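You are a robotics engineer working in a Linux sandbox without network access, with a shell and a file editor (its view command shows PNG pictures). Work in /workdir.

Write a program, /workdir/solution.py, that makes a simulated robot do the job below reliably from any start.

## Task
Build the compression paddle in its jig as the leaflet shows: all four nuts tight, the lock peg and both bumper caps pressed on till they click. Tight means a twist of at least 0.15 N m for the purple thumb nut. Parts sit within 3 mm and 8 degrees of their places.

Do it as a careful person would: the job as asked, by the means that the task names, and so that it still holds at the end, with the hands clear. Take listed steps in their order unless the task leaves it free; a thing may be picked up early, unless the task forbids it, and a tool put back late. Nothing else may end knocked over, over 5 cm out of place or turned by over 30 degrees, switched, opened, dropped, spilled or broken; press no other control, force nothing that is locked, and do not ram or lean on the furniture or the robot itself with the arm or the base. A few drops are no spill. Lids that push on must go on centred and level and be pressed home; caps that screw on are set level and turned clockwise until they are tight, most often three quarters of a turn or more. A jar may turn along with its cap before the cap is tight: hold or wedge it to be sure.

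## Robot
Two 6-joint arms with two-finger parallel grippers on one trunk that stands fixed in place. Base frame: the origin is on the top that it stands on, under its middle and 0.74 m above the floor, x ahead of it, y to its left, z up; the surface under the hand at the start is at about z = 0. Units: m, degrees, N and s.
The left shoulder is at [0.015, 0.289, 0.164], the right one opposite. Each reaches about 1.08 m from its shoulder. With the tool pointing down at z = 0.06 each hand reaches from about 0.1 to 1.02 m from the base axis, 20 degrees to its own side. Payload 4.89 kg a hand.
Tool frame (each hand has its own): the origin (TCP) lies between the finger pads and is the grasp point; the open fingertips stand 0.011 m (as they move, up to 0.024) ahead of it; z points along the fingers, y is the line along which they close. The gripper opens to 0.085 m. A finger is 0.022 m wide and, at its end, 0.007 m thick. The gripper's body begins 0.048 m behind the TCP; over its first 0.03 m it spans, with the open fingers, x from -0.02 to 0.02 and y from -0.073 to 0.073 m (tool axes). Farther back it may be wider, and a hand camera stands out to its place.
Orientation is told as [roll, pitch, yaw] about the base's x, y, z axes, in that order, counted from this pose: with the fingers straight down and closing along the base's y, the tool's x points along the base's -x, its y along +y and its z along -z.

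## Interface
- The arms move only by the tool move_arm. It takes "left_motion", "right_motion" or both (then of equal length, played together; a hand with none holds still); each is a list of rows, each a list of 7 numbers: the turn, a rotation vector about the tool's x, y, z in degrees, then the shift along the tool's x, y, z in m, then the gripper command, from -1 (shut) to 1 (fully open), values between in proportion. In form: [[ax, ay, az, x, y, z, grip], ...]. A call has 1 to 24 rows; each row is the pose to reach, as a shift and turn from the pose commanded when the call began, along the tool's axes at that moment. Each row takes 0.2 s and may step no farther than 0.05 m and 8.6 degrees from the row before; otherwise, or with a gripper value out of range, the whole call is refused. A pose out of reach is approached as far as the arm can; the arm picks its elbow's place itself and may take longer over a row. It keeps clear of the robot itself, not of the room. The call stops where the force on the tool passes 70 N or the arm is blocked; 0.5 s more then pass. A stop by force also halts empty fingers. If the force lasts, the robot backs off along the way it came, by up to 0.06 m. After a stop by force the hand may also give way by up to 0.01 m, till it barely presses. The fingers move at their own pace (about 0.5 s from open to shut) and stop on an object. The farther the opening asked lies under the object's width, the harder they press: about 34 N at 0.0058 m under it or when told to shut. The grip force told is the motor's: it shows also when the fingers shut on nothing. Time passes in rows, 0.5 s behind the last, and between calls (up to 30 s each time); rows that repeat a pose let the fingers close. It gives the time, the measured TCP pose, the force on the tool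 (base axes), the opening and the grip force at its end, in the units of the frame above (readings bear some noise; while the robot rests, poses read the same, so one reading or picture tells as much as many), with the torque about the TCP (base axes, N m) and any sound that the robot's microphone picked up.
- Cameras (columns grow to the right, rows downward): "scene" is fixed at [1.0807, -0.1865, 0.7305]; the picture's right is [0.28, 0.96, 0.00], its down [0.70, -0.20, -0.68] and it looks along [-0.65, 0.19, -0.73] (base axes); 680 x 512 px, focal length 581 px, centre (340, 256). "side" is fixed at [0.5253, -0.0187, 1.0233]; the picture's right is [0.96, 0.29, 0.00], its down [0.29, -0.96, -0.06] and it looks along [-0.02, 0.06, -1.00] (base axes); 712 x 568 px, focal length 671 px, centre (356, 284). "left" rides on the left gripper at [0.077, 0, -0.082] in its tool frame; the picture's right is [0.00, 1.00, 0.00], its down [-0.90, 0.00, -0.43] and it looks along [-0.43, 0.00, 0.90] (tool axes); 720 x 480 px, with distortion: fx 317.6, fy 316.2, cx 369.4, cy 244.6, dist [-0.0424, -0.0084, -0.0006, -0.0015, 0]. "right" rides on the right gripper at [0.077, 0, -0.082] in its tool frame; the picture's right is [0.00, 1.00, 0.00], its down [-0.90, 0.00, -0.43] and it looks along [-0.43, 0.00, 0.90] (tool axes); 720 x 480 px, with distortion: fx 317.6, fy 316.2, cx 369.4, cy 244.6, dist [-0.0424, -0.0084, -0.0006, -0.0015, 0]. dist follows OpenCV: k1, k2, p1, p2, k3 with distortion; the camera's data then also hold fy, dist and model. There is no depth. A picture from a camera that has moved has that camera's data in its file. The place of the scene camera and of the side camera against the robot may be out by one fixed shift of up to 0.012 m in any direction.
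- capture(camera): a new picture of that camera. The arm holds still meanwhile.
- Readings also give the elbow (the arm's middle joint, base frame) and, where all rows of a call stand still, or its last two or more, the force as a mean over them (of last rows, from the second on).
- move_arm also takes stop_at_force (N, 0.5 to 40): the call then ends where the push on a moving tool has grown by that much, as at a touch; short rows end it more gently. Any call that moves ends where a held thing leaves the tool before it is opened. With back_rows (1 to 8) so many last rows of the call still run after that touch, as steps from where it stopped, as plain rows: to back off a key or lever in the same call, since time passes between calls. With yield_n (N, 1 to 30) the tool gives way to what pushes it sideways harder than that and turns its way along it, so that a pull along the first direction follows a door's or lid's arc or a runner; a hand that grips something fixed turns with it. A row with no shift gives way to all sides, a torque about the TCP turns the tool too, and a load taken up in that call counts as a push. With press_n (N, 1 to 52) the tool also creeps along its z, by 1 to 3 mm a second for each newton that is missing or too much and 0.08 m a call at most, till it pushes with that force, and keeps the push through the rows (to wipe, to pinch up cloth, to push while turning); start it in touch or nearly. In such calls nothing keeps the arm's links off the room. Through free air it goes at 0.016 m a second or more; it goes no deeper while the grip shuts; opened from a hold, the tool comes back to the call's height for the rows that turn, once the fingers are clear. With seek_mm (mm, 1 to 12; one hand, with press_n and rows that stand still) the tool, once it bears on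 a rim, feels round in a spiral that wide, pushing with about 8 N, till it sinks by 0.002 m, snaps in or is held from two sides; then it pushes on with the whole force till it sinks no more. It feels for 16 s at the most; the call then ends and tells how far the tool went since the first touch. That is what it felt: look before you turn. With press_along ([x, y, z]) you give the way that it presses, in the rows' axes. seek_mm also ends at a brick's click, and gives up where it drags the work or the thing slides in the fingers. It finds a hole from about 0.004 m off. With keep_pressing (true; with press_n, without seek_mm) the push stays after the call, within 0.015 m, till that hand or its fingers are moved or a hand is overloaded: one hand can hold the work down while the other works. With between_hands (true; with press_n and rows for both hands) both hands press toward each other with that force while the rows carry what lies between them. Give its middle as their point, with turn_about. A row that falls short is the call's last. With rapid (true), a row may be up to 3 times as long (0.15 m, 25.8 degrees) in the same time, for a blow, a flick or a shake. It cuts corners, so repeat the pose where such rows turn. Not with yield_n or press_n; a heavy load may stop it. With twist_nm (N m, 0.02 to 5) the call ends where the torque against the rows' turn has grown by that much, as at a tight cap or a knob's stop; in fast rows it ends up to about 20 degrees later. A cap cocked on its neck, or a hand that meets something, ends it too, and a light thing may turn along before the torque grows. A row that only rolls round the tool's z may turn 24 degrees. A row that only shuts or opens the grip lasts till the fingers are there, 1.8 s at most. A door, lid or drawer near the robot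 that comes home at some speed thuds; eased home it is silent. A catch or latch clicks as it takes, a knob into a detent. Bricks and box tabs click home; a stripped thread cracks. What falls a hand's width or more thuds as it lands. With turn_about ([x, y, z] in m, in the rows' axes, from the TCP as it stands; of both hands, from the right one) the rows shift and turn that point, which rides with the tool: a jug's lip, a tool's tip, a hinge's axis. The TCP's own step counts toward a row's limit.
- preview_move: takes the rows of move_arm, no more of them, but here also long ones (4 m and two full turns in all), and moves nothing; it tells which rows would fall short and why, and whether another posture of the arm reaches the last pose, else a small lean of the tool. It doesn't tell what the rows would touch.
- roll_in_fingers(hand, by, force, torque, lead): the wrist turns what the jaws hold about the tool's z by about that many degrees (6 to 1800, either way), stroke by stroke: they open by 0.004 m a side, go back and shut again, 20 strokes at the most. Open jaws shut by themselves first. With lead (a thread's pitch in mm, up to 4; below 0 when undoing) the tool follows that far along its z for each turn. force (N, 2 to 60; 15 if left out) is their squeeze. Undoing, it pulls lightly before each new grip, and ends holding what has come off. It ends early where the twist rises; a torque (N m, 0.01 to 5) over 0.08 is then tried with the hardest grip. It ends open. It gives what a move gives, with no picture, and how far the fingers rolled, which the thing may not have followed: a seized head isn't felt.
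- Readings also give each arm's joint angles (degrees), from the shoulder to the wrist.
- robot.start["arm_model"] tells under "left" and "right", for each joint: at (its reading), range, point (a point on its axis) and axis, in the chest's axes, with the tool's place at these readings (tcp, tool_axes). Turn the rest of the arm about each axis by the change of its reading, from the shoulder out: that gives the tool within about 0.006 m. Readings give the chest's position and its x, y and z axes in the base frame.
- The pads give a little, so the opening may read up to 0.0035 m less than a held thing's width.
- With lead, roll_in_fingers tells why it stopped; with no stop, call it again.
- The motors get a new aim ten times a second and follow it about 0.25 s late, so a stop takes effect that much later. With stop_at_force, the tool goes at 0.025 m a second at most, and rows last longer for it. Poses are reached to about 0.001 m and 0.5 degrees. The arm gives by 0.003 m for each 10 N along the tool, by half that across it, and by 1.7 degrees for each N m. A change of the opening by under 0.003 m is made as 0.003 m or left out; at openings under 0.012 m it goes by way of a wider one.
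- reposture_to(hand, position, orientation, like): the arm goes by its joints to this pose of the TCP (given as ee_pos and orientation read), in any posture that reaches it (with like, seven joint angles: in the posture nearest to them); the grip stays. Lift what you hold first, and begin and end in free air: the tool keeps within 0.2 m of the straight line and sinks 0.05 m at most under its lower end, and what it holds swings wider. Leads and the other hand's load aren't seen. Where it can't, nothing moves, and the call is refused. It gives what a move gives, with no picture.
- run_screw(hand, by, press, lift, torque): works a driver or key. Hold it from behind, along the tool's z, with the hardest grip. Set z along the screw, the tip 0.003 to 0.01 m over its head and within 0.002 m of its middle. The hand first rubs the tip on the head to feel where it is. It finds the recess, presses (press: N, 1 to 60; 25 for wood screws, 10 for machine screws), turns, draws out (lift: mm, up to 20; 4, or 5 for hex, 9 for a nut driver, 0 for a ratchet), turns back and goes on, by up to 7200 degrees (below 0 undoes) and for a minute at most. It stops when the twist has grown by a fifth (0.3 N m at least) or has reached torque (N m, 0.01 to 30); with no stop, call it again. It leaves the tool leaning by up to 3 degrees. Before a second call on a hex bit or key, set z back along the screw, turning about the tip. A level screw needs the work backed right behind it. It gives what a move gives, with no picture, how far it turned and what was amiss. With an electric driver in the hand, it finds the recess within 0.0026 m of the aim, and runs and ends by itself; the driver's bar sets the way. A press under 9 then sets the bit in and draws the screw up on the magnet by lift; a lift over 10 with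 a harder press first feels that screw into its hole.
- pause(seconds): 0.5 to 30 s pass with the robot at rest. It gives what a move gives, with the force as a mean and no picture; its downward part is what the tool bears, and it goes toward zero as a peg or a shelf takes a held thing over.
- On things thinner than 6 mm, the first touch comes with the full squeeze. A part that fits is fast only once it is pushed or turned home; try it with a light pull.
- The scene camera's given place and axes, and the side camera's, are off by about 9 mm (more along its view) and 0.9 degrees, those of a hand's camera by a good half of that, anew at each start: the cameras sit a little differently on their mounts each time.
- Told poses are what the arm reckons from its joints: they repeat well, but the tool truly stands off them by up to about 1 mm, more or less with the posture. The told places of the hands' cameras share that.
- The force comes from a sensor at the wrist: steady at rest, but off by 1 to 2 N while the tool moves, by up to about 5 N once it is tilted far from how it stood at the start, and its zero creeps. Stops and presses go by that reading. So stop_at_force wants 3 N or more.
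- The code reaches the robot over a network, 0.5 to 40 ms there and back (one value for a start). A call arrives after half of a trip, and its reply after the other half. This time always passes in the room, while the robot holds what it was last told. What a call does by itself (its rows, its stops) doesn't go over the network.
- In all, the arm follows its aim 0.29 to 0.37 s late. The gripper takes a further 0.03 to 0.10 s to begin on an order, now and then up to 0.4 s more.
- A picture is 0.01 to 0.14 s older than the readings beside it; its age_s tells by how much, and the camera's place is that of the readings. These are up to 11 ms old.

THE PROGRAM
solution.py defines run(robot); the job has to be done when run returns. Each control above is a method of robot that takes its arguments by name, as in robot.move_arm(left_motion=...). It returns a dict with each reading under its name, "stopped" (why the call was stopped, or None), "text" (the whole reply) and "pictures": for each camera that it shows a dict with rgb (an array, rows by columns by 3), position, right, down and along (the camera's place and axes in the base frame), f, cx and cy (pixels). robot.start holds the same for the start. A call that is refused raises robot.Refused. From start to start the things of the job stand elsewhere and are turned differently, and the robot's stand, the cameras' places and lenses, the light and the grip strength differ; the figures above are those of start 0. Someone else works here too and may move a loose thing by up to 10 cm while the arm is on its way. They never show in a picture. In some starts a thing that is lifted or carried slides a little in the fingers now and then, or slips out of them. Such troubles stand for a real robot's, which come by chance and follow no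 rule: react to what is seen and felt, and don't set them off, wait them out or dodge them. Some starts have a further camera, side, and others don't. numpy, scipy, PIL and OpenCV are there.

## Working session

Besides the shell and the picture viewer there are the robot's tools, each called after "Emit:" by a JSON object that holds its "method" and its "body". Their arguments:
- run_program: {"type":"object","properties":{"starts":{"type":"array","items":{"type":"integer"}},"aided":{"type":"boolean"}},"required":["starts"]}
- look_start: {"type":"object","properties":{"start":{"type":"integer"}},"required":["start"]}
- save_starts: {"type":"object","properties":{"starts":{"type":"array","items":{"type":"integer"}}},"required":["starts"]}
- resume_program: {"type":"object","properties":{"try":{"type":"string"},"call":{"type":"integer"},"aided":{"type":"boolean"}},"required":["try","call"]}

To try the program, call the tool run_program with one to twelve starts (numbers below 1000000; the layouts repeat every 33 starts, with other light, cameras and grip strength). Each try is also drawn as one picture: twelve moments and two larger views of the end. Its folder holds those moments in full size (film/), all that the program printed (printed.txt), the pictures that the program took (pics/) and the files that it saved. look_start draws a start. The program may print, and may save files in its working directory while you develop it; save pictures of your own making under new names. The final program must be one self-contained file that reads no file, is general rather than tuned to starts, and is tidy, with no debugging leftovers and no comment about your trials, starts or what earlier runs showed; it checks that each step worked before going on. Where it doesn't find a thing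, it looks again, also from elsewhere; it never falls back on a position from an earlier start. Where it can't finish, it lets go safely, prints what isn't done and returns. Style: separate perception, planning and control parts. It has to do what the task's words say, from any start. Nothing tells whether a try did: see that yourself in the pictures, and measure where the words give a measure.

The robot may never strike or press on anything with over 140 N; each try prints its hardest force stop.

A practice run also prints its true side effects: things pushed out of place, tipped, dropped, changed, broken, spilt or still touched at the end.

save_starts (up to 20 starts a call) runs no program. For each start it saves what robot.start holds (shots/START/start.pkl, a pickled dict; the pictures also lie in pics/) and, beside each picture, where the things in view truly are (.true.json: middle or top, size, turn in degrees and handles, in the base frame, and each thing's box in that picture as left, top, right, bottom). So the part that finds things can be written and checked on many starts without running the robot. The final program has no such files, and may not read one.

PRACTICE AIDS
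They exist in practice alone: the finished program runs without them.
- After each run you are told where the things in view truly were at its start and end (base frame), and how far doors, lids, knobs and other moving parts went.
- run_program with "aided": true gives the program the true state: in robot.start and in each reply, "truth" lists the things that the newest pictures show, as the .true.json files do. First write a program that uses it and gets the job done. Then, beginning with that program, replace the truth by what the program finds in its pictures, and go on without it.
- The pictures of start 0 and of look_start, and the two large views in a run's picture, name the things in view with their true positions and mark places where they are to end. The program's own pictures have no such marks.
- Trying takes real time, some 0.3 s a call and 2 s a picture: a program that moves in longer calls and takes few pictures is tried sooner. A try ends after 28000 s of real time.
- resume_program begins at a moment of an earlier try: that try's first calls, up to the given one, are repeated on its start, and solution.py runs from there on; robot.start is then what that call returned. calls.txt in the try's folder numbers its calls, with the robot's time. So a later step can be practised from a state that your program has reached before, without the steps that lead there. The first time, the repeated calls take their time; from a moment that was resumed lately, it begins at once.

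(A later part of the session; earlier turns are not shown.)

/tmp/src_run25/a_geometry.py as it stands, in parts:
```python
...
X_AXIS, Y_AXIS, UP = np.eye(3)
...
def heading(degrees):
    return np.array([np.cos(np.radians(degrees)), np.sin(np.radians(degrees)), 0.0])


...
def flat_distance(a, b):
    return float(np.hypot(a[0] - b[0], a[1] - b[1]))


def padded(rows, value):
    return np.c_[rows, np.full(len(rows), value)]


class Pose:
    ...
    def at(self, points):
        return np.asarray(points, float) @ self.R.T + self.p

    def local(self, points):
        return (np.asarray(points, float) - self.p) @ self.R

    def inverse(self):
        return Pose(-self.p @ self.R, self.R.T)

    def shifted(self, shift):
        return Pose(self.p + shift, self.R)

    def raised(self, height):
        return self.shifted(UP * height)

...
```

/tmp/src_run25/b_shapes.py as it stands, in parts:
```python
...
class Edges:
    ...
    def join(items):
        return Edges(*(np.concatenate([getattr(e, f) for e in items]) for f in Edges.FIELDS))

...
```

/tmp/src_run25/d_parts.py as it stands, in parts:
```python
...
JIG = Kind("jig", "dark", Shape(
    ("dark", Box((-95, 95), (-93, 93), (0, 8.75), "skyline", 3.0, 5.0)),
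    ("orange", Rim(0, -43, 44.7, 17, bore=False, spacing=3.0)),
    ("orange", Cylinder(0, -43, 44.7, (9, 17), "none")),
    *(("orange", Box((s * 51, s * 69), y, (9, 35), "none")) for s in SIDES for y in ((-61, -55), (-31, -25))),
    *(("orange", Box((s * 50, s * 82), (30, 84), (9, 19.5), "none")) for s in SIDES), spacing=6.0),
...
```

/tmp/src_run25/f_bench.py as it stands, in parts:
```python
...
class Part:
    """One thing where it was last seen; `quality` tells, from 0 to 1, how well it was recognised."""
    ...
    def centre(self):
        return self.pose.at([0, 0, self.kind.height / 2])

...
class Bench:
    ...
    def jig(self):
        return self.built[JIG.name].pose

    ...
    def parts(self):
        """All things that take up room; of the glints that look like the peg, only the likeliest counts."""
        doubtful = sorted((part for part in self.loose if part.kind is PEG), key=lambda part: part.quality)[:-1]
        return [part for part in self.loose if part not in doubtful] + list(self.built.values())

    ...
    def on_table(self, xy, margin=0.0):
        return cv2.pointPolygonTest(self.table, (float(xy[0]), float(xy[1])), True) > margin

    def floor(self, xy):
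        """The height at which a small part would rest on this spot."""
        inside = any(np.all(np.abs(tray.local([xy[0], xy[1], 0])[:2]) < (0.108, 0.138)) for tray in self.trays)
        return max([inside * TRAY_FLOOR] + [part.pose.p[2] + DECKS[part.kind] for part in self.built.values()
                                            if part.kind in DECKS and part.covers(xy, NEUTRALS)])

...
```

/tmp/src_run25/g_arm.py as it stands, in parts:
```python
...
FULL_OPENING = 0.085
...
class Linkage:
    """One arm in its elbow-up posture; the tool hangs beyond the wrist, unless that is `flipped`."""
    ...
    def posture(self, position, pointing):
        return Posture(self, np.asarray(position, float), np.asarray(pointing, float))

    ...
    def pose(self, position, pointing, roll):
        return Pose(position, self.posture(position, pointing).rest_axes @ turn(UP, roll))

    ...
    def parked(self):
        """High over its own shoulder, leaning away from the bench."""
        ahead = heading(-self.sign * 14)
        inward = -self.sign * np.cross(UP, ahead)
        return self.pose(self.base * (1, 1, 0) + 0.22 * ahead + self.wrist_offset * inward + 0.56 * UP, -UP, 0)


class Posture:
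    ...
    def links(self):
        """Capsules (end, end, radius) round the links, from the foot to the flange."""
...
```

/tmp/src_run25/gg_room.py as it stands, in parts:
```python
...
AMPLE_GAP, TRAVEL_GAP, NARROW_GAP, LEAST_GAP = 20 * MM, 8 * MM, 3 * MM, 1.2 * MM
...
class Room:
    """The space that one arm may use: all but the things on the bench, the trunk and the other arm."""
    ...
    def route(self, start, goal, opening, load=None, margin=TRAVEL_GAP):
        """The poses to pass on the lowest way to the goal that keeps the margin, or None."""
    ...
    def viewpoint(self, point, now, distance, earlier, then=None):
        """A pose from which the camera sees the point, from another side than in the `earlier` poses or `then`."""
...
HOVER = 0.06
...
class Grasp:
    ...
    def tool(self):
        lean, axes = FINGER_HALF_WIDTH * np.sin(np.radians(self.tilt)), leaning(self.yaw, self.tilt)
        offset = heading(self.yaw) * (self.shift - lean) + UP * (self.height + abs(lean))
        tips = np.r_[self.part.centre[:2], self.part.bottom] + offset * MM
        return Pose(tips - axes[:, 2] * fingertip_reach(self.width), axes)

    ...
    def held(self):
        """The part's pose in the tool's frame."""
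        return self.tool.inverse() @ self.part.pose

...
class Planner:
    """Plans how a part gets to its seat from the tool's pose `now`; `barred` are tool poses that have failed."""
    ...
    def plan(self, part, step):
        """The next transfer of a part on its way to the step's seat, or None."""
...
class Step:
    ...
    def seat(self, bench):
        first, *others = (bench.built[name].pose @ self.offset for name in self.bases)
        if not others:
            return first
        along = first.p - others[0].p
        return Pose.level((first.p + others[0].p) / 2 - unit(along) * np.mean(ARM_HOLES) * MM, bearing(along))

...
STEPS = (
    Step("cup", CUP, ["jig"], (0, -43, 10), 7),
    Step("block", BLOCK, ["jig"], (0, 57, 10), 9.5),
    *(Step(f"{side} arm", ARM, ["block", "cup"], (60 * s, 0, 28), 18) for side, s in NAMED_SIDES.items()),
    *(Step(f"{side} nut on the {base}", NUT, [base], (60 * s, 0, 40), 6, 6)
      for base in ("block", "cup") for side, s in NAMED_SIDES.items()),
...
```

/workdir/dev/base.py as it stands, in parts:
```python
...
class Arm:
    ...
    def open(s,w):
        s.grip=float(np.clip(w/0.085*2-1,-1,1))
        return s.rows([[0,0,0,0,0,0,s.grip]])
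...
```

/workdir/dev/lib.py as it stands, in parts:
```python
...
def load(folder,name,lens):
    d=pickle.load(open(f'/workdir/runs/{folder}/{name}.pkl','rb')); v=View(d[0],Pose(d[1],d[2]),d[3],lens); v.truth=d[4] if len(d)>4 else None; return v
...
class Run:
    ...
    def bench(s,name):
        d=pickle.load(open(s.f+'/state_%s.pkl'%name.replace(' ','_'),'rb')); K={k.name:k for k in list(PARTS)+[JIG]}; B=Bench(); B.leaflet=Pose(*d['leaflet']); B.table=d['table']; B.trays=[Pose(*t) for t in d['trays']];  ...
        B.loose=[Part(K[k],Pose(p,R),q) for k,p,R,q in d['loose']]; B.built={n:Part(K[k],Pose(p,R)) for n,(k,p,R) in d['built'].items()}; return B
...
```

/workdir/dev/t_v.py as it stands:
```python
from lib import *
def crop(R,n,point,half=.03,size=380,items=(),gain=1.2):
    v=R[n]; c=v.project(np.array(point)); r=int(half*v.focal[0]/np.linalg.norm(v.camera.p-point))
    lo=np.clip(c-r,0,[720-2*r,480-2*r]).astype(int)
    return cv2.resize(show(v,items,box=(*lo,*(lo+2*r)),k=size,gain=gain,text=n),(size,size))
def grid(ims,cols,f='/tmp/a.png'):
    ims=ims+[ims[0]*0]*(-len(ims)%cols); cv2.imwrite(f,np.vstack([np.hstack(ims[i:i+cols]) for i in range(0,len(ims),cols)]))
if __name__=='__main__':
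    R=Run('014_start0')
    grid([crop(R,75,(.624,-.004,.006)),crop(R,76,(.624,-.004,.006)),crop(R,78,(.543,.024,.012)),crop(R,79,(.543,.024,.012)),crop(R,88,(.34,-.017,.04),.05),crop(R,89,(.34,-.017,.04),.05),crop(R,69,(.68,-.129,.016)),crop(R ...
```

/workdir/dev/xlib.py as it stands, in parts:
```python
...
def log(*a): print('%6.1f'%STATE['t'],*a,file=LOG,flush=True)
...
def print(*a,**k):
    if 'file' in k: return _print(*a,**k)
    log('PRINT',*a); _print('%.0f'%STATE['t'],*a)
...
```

View /tmp/a.png

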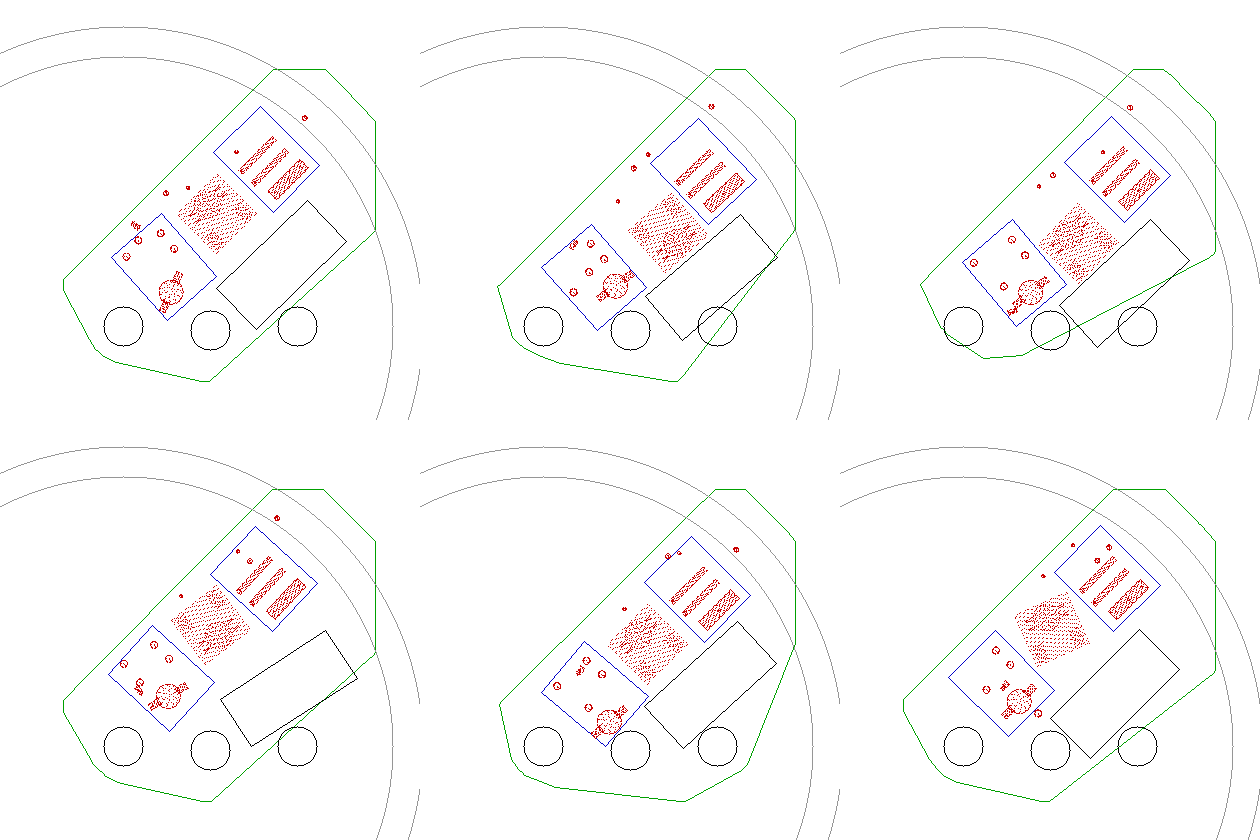

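```bash
cd /workdir/dev; cat > t_stress.py <<'EOF'
from t_v import *
import time
def setup(run):
    R=Run(run); B=R.bench('cup'); st=pickle.load(open(R.f+'/start.pkl','rb'))
    arm,other=Linkage(st,'left'),Linkage(st,'right'); P=other.parked(); OL=other.posture(P.p,P.R[:,2]).links()+[(P.at([0,0,-.12]),P.p,.06)]
    B.loose=B.parts[:-1]; c=B.clutter.copy(); c[:,2]=np.minimum(c[:,2],.06); B.clutter=c
    return B,arm,OL
def displace(B,part,arm,OL,rng,gap=.006):
    room=Room(arm,B,OL,part)
    for _ in range(60):
        d=heading(rng.uniform(0,360))*rng.uniform(.04,.1); pose=part.pose.shifted(d); pts=pose.at(part.kind.shape.skin)[:,:2]
        if room.floor_plan.query(pts)[0].min()<gap or not all(B.on_table(x,.015) for x in pts[::20]): continue
        if flat_distance(pose.p,arm.base)<.13: continue
        y=B.leaflet.local(padded(pts,0))
        if ((np.abs(y[:,0])<.215)&(y[:,1]<.005)).any(): continue
        if part.kind is not JIG: pose=pose.raised(B.floor(Part(part.kind,pose).centre)-part.bottom)
        elif any(np.all(np.abs(t.local(pose.p)[:2])<(.11,.14)) for t in B.trays): continue
        part.pose=pose; return True
def sim(run,seed,jig,parts):
    rng=np.random.default_rng(seed); B,arm,OL=setup(run); out=[]; t0=time.time()
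    if jig: displace(B,B.built['jig'],arm,OL,rng)
    now=arm.pose(B.jig.p+UP*.14,-UP,0)
    for step in STEPS:
        c=[p for p in B.loose if p.kind is step.kind]
        if not c: out.append(step.name+' MISSING'); B.built[step.name]=Part(step.kind,step.seat(B)); continue
        part=min(c,key=lambda p:flat_distance(p.centre,B.jig.p))
        if parts: displace(B,part,arm,OL,rng)
        for k in range(5):
            room=Room(arm,B,OL,part); tr=Planner(room,now,[]).plan(part,step); where='%s r%.2f t%.0f'%(np.round(part.centre[:2]*1000),flat_distance(part.centre,arm.base),part.pose.tilt)
            if tr is None: out.append(f'{step.name} NOPLAN {where};'); break
            g=tr.grasp; full=Room(arm,B,OL); vp=full.viewpoint(part.centre,now,0.085,[],g.tool)
            place=tr.goal@g.held.inverse(); hov=place.raised(step.entry+.015 if tr.final else .03)
            rt=lambda room,*a:room.route(*a) or room.route(*(a+(None,))[:4],NARROW_GAP)
            r=[vp and rt(full,now,vp,FULL_OPENING),vp and (rt(full,vp,g.tool.raised(HOVER),FULL_OPENING) or rt(full,vp,g.tool.raised(HOVER),g.opening)),rt(room,g.tool.raised(HOVER),hov,g.width,Part(part.kind,g.held))]
            if not all(r): out.append(f'{step.name} NOROUTE{[int(bool(x)) for x in r]} vp{int(bool(vp))} {where};')
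            now=place.raised(HOVER); part.pose=tr.goal
            if tr.final: break
        else: out.append(step.name+' LOOP '+where)
        B.loose.remove(part); B.built[step.name]=Part(step.kind,step.seat(B))
    if out: print(run,seed,'jig',np.round(B.jig.p[:2]*1000),'%.0fs'%(time.time()-t0),' '.join(out),flush=True)
if __name__=='__main__':
    runs=sorted(f.split('/')[-2] for f in glob.glob('/workdir/runs/02[245]_start*/log.txt'))
    for i,run in enumerate(runs): sim(run,int(sys.argv[1])+i,int(sys.argv[2]),int(sys.argv[3]))
    print('done',len(runs))
EOF
export OMP_NUM_THREADS=1 OPENBLAS_NUM_THREADS=1; (timeout 560 python3 t_stress.py 0 1 0 > /tmp/s1.txt 2>&1 & timeout 560 python3 t_stress.py 100 0 1 > /tmp/s2.txt 2>&1; wait); cat /tmp/s1.txt; echo; cat /tmp/s2.txt
```

```text
done 36

024_start112 117 jig [290. -93.] 6s lock peg NOPLAN [ -6. 146.] r0.28 t94;
024_start122 122 jig [354. -57.] 7s block NOROUTE[1, 1, 0] vp1 [ 424. -392.] r0.89 t0;
024_start99 123 jig [387. -49.] 9s red pin LOOP [591. -97.] r0.74 t90
025_start24 125 jig [353. -57.] 6s block NOPLAN [ 449. -390.] r0.90 t0;
025_start30 131 jig [404.  -4.] 6s left arm NOPLAN [ 530. -225.] r0.80 t0;
done 36
```

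```bash
cd /workdir && wc -l src/*.py && cat src/0_head.py src/a_geometry.py src/b_shapes.py
```

```text
   15 src/0_head.py
   85 src/a_geometry.py
  196 src/b_shapes.py
   59 src/bb_colour.py
  156 src/c_view.py
  133 src/d_parts.py
  179 src/e_fit.py
  268 src/f_bench.py
  105 src/g_arm.py
  355 src/gg_room.py
  124 src/h_control.py
  373 src/i_job.py
 2048 total
"""Builds the compression paddle in its jig, in the order of the leaflet.

Perception finds things in the hand cameras' pictures and keeps a model of the bench. Planning chooses grasps and
routes that keep the whole arm clear of that model. Control moves one hand. The job ties them together and checks
each step before it goes on.
"""
import re
from functools import cached_property, lru_cache
from itertools import islice, product

import cv2
import numpy as np
from scipy import ndimage
from scipy.spatial import cKDTree
from scipy.spatial.transform import Rotation

# ---------------------------------------------------------------------------
# Geometry
# ---------------------------------------------------------------------------
MM = 0.001
X_AXIS, Y_AXIS, UP = np.eye(3)
FINGERS_DOWN = np.diag([-1.0, 1.0, -1.0])
SIDES = (-1, 1)


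def unit(v):
    v = np.asarray(v, float)
    return v / np.linalg.norm(v, axis=-1, keepdims=True)


def wrap(degrees):
    return (degrees + 180.0) % 360.0 - 180.0


def heading(degrees):
    return np.array([np.cos(np.radians(degrees)), np.sin(np.radians(degrees)), 0.0])


def bearing(v):
    return float(np.degrees(np.arctan2(v[1], v[0])))


def turn(axis, degrees):
    return Rotation.from_rotvec(np.asarray(axis, float) * np.radians(degrees)).as_matrix()


def flat_distance(a, b):
    return float(np.hypot(a[0] - b[0], a[1] - b[1]))


def padded(rows, value):
    return np.c_[rows, np.full(len(rows), value)]


class Pose:
    """A rigid placement: axes R (columns) and origin p."""

    def __init__(self, p=(0, 0, 0), R=None):
        self.p = np.array(p, float)
        self.R = np.eye(3) if R is None else np.array(R, float)

    @staticmethod
    def level(p, yaw=0.0):
        return Pose(p, turn(UP, yaw))

    def __matmul__(self, other):
        return Pose(self.at(other.p), self.R @ other.R)

    def at(self, points):
        return np.asarray(points, float) @ self.R.T + self.p

    def local(self, points):
        return (np.asarray(points, float) - self.p) @ self.R

    def inverse(self):
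        return Pose(-self.p @ self.R, self.R.T)

    def shifted(self, shift):
        return Pose(self.p + shift, self.R)

    def raised(self, height):
        return self.shifted(UP * height)

    def at_height(self, z):
        return Pose([self.p[0], self.p[1], z], self.R)

    def nudged(self, step):
        """Shift by step[:3] and turn by step[3:] (radians) about the origin, in the outer axes."""
        return Pose(self.p + step[:3], Rotation.from_rotvec(step[3:]).as_matrix() @ self.R)

    def angle_to(self, other):
        return float(np.degrees(Rotation.from_matrix(self.R.T @ other.R).magnitude()))

    @property
    def yaw(self):
        return bearing(self.R[:, 0])

    @property
    def tilt(self):
        return float(np.degrees(np.arccos(np.clip(self.R[2, 2], -1, 1))))


# ---------------------------------------------------------------------------
# Shapes: solids with sampled edges, to be matched against pictures
# ---------------------------------------------------------------------------
class Edges:
    """Points on edges, with the edge's direction, the two faces that meet there, and the way out of face A."""
    FIELDS = ("point", "along", "face_a", "face_b", "out")

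    def __init__(self, point, along, face_a, face_b, out):
        self.point = np.atleast_2d(np.asarray(point, float))
        self.along, self.face_a, self.face_b, self.out = (
            np.broadcast_to(v, self.point.shape) for v in (along, face_a, face_b, out))

    @staticmethod
    def join(items):
        return Edges(*(np.concatenate([getattr(e, f) for e in items]) for f in Edges.FIELDS))

    def __getitem__(self, chosen):
        return Edges(*(getattr(self, f)[chosen] for f in Edges.FIELDS))


def spaced(length, spacing):
    count = max(2, int(length / spacing + 0.37))
    return (np.arange(count) + 0.5) / count


def straight_edge(a, b, face_a, face_b, spacing, trim):
    a, b = np.asarray(a, float), np.asarray(b, float)
    length = np.linalg.norm(b - a)
    trim = min(trim, 0.3 * length)
    s = trim + spaced(length - 2 * trim, spacing) * (length - 2 * trim)
    return Edges(a + np.outer(s, unit(b - a)), unit(b - a), face_a, face_b, face_b)


def round_edge(x, y, z, radius, face_z, spacing, bore=False):
    angle = 2 * np.pi * spaced(2 * np.pi * radius, spacing)
    radial = np.c_[np.cos(angle), np.sin(angle), 0 * angle]
    side = -radial if bore else radial
    return Edges(radial * radius + [x, y, z], np.cross(UP, radial), UP * face_z, side, side)


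def slab_span(origin, direction, low, high):
    with np.errstate(divide="ignore", invalid="ignore"):
        a, b = (low - origin) / direction, (high - origin) / direction
    return np.minimum(a, b), np.maximum(a, b)


class Box:
    """Sizes in mm. `edges` is "top" (round the top face), "skyline" (those of them on the outline), "all" or "none"."""

    def __init__(self, x, y, z, edges="all", spacing=2.0, trim=1.0):
        self.low, self.high = (np.array(v, float) * MM for v in zip(sorted(x), sorted(y), sorted(z)))
        self.mode, self.spacing, self.trim = edges, spacing * MM, trim * MM

    def edges(self, eye):
        if self.mode == "none":
            return []
        (x0, y0, z0), (x1, y1, z1) = self.low, self.high
        corners = [(x0, y0), (x1, y0), (x1, y1), (x0, y1)]
        sides = [-Y_AXIS, X_AXIS, Y_AXIS, -X_AXIS]
        found = []
        for i, (a, b) in enumerate(zip(corners, corners[1:] + corners[:1])):
            if self.mode != "skyline" or sides[i] @ (eye - (*a, z1)) < 0:
                found.append(straight_edge((*a, z1), (*b, z1), UP, sides[i], self.spacing, self.trim))
            if self.mode == "all":
                found.append(straight_edge((*a, z0), (*b, z0), sides[i], -UP, self.spacing, self.trim))
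                for one, two in ((sides[i], sides[i - 1]), (sides[i - 1], sides[i])):
                    if one @ (eye - (*a, z0)) > 0 >= two @ (eye - (*a, z0)):
                        found.append(straight_edge((*a, z0), (*a, z1), one, two, self.spacing, self.trim))
        return found

    def blocks(self, start, direction, margin):
        near, far = slab_span(start, direction, self.low - margin, self.high + margin)
        return np.maximum(np.nanmax(near, axis=1), 0) < np.minimum(np.nanmin(far, axis=1), 1)

    def corners(self):
        return np.array(list(product(*zip(self.low, self.high))))

    def skin(self, spacing):
        counts = np.ceil((self.high - self.low) / spacing).astype(int) + 1
        points = np.array(list(product(*map(np.linspace, self.low, self.high, counts))))
        return points[np.any((points == self.low) | (points == self.high), axis=1)]


class Cylinder:
    """Upright in its part's frame; sizes in mm. `edges` is "top", "sides", "all" or "none"."""

    def __init__(self, x, y, radius, z, edges="all", spacing=1.0, open_top=False):
        self.centre, self.radius, self.z = np.array([x, y]) * MM, radius * MM, np.array(z) * MM
        self.mode, self.spacing, self.ends = edges, spacing * MM, self.z[:1] if open_top else self.z

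    def edges(self, eye):
        found = []
        for z, outward in zip(self.z, SIDES):
            if self.mode == "all" or self.mode == "top" and outward > 0:
                rim = round_edge(*self.centre, z, self.radius, outward, self.spacing)
                faces_eye = self.mode == "top" or outward * (eye[2] - z) > 0.1 * np.linalg.norm(eye)
                found.append(rim if faces_eye else Edges(rim.point, rim.along, rim.face_b, rim.face_a, rim.face_a))
        offset = eye[:2] - self.centre
        reach = np.linalg.norm(offset)
        if self.mode in ("sides", "all") and reach > 1.5 * self.radius:
            for sign in (-1, 1):
                radial = heading(bearing(offset) + sign * np.degrees(np.arccos(self.radius / reach)))
                base = np.r_[self.centre, 0] + radial * self.radius
                line = straight_edge(base + UP * self.z[0], base + UP * self.z[1], unit(np.r_[offset, 0]), radial,
                                     self.spacing, 0.5 * MM)
                found.append(Edges(line.point, line.along, line.face_a, -line.face_a, radial))
        return found

    def blocks(self, start, direction, margin):
        o, d = start[:, :2] - self.centre, direction[:, :2]
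        a = np.maximum((d * d).sum(1), 1e-12)
        b = (o * d).sum(1)
        square = b * b - a * ((o * o).sum(1) - (self.radius + margin) ** 2)
        root = np.sqrt(np.maximum(square, 0))
        near, far = slab_span(start[:, 2], direction[:, 2], self.z[0] - margin, self.z[1] + margin)
        near, far = np.maximum(near, (-b - root) / a), np.minimum(far, (-b + root) / a)
        return (square > 0) & (np.maximum(near, 0) < np.minimum(far, 1))

    def corners(self):
        return np.concatenate([round_edge(*self.centre, z, self.radius, 1, self.radius / 4).point for z in self.z])

    def skin(self, spacing):
        heights = np.linspace(*self.z, int(np.ceil((self.z[1] - self.z[0]) / spacing)) + 1)
        rings = [(z, self.radius) for z in heights] + list(product(self.ends, np.arange(0, self.radius, spacing)))
        return np.concatenate([round_edge(*self.centre, z, radius, 1, spacing).point for z, radius in rings])


class Rim:
    """A circle on an upward face: the mouth of a bore, or the outer edge of a ring. Sizes in mm."""

    def __init__(self, x, y, radius, z, bore=True, spacing=1.0):
        self.circle = round_edge(x * MM, y * MM, z * MM, radius * MM, 1, spacing * MM, bore)

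    def edges(self, eye):
        return [self.circle]


def turned_surface(profile, spacing=1.0):
    """Points, normals and areas on the surface whose profile runs through these radii and heights (mm)."""
    rows = []
    for a, b in zip(np.array(profile[:-1], float), np.array(profile[1:], float)):
        length, (outward, upward) = np.linalg.norm(b - a), unit(b - a)
        shares = spaced(length, spacing)
        for radius, z in a + np.outer(shares, b - a):
            radial = round_edge(0, 0, 0, 1, 1, spacing / radius).point
            area = 2 * np.pi * radius * length / (len(radial) * len(shares)) * MM ** 2
            rows.append(padded(np.c_[(radial * radius + UP * z) * MM, radial * upward - UP * outward], area))
    return np.split(np.concatenate(rows), [3, 6], axis=1)


class Shape:
    """A thing's solids and rims, each with the name of its colour."""

    def __init__(self, *pieces, spacing=4.0):
        self.pieces, self.spacing = pieces, spacing * MM
        self.solids = [piece for _, piece in pieces if not isinstance(piece, Rim)]

    @cached_property
    def skin(self):
        return np.concatenate([solid.skin(self.spacing) for solid in self.solids])

    @cached_property
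    def corners(self):
        return np.concatenate([solid.corners() for solid in self.solids])

    @cached_property
    def bounds(self):
        """The low and the high corners of the boxes round the solids."""
        corners = [solid.corners() for solid in self.solids]
        return np.array([c.min(0) for c in corners]), np.array([c.max(0) for c in corners])

    def hides(self, points, eye, margin=0.0, skip=None):
        hidden = np.zeros(len(points), bool)
        for solid in self.solids:
            if solid is not skip:
                hidden |= solid.blocks(points, eye - points, margin)
        return hidden

    def visible_edges(self, eye):
        """The edges seen from `eye` (in the part's frame), and the colour on the face A side of each point."""
        found, colours = [Edges(np.zeros((0, 3)), UP, UP, UP, UP)], []
        for colour, solid in self.pieces:
            items = solid.edges(eye)
            if not items:
                continue
            edges = Edges.join(items)
            sight = unit(eye - edges.point)
            edges = edges[(edges.face_a * sight).sum(1) > 0.08]
            if colour != "clear":
                start = edges.point + 0.8 * MM * unit(eye - edges.point)
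                edges = edges[~self.hides(start, eye, 0.2 * MM, skip=solid)]
            found.append(edges)
            colours += [colour] * len(edges.point)
        return Edges.join(found), np.array(colours)
```

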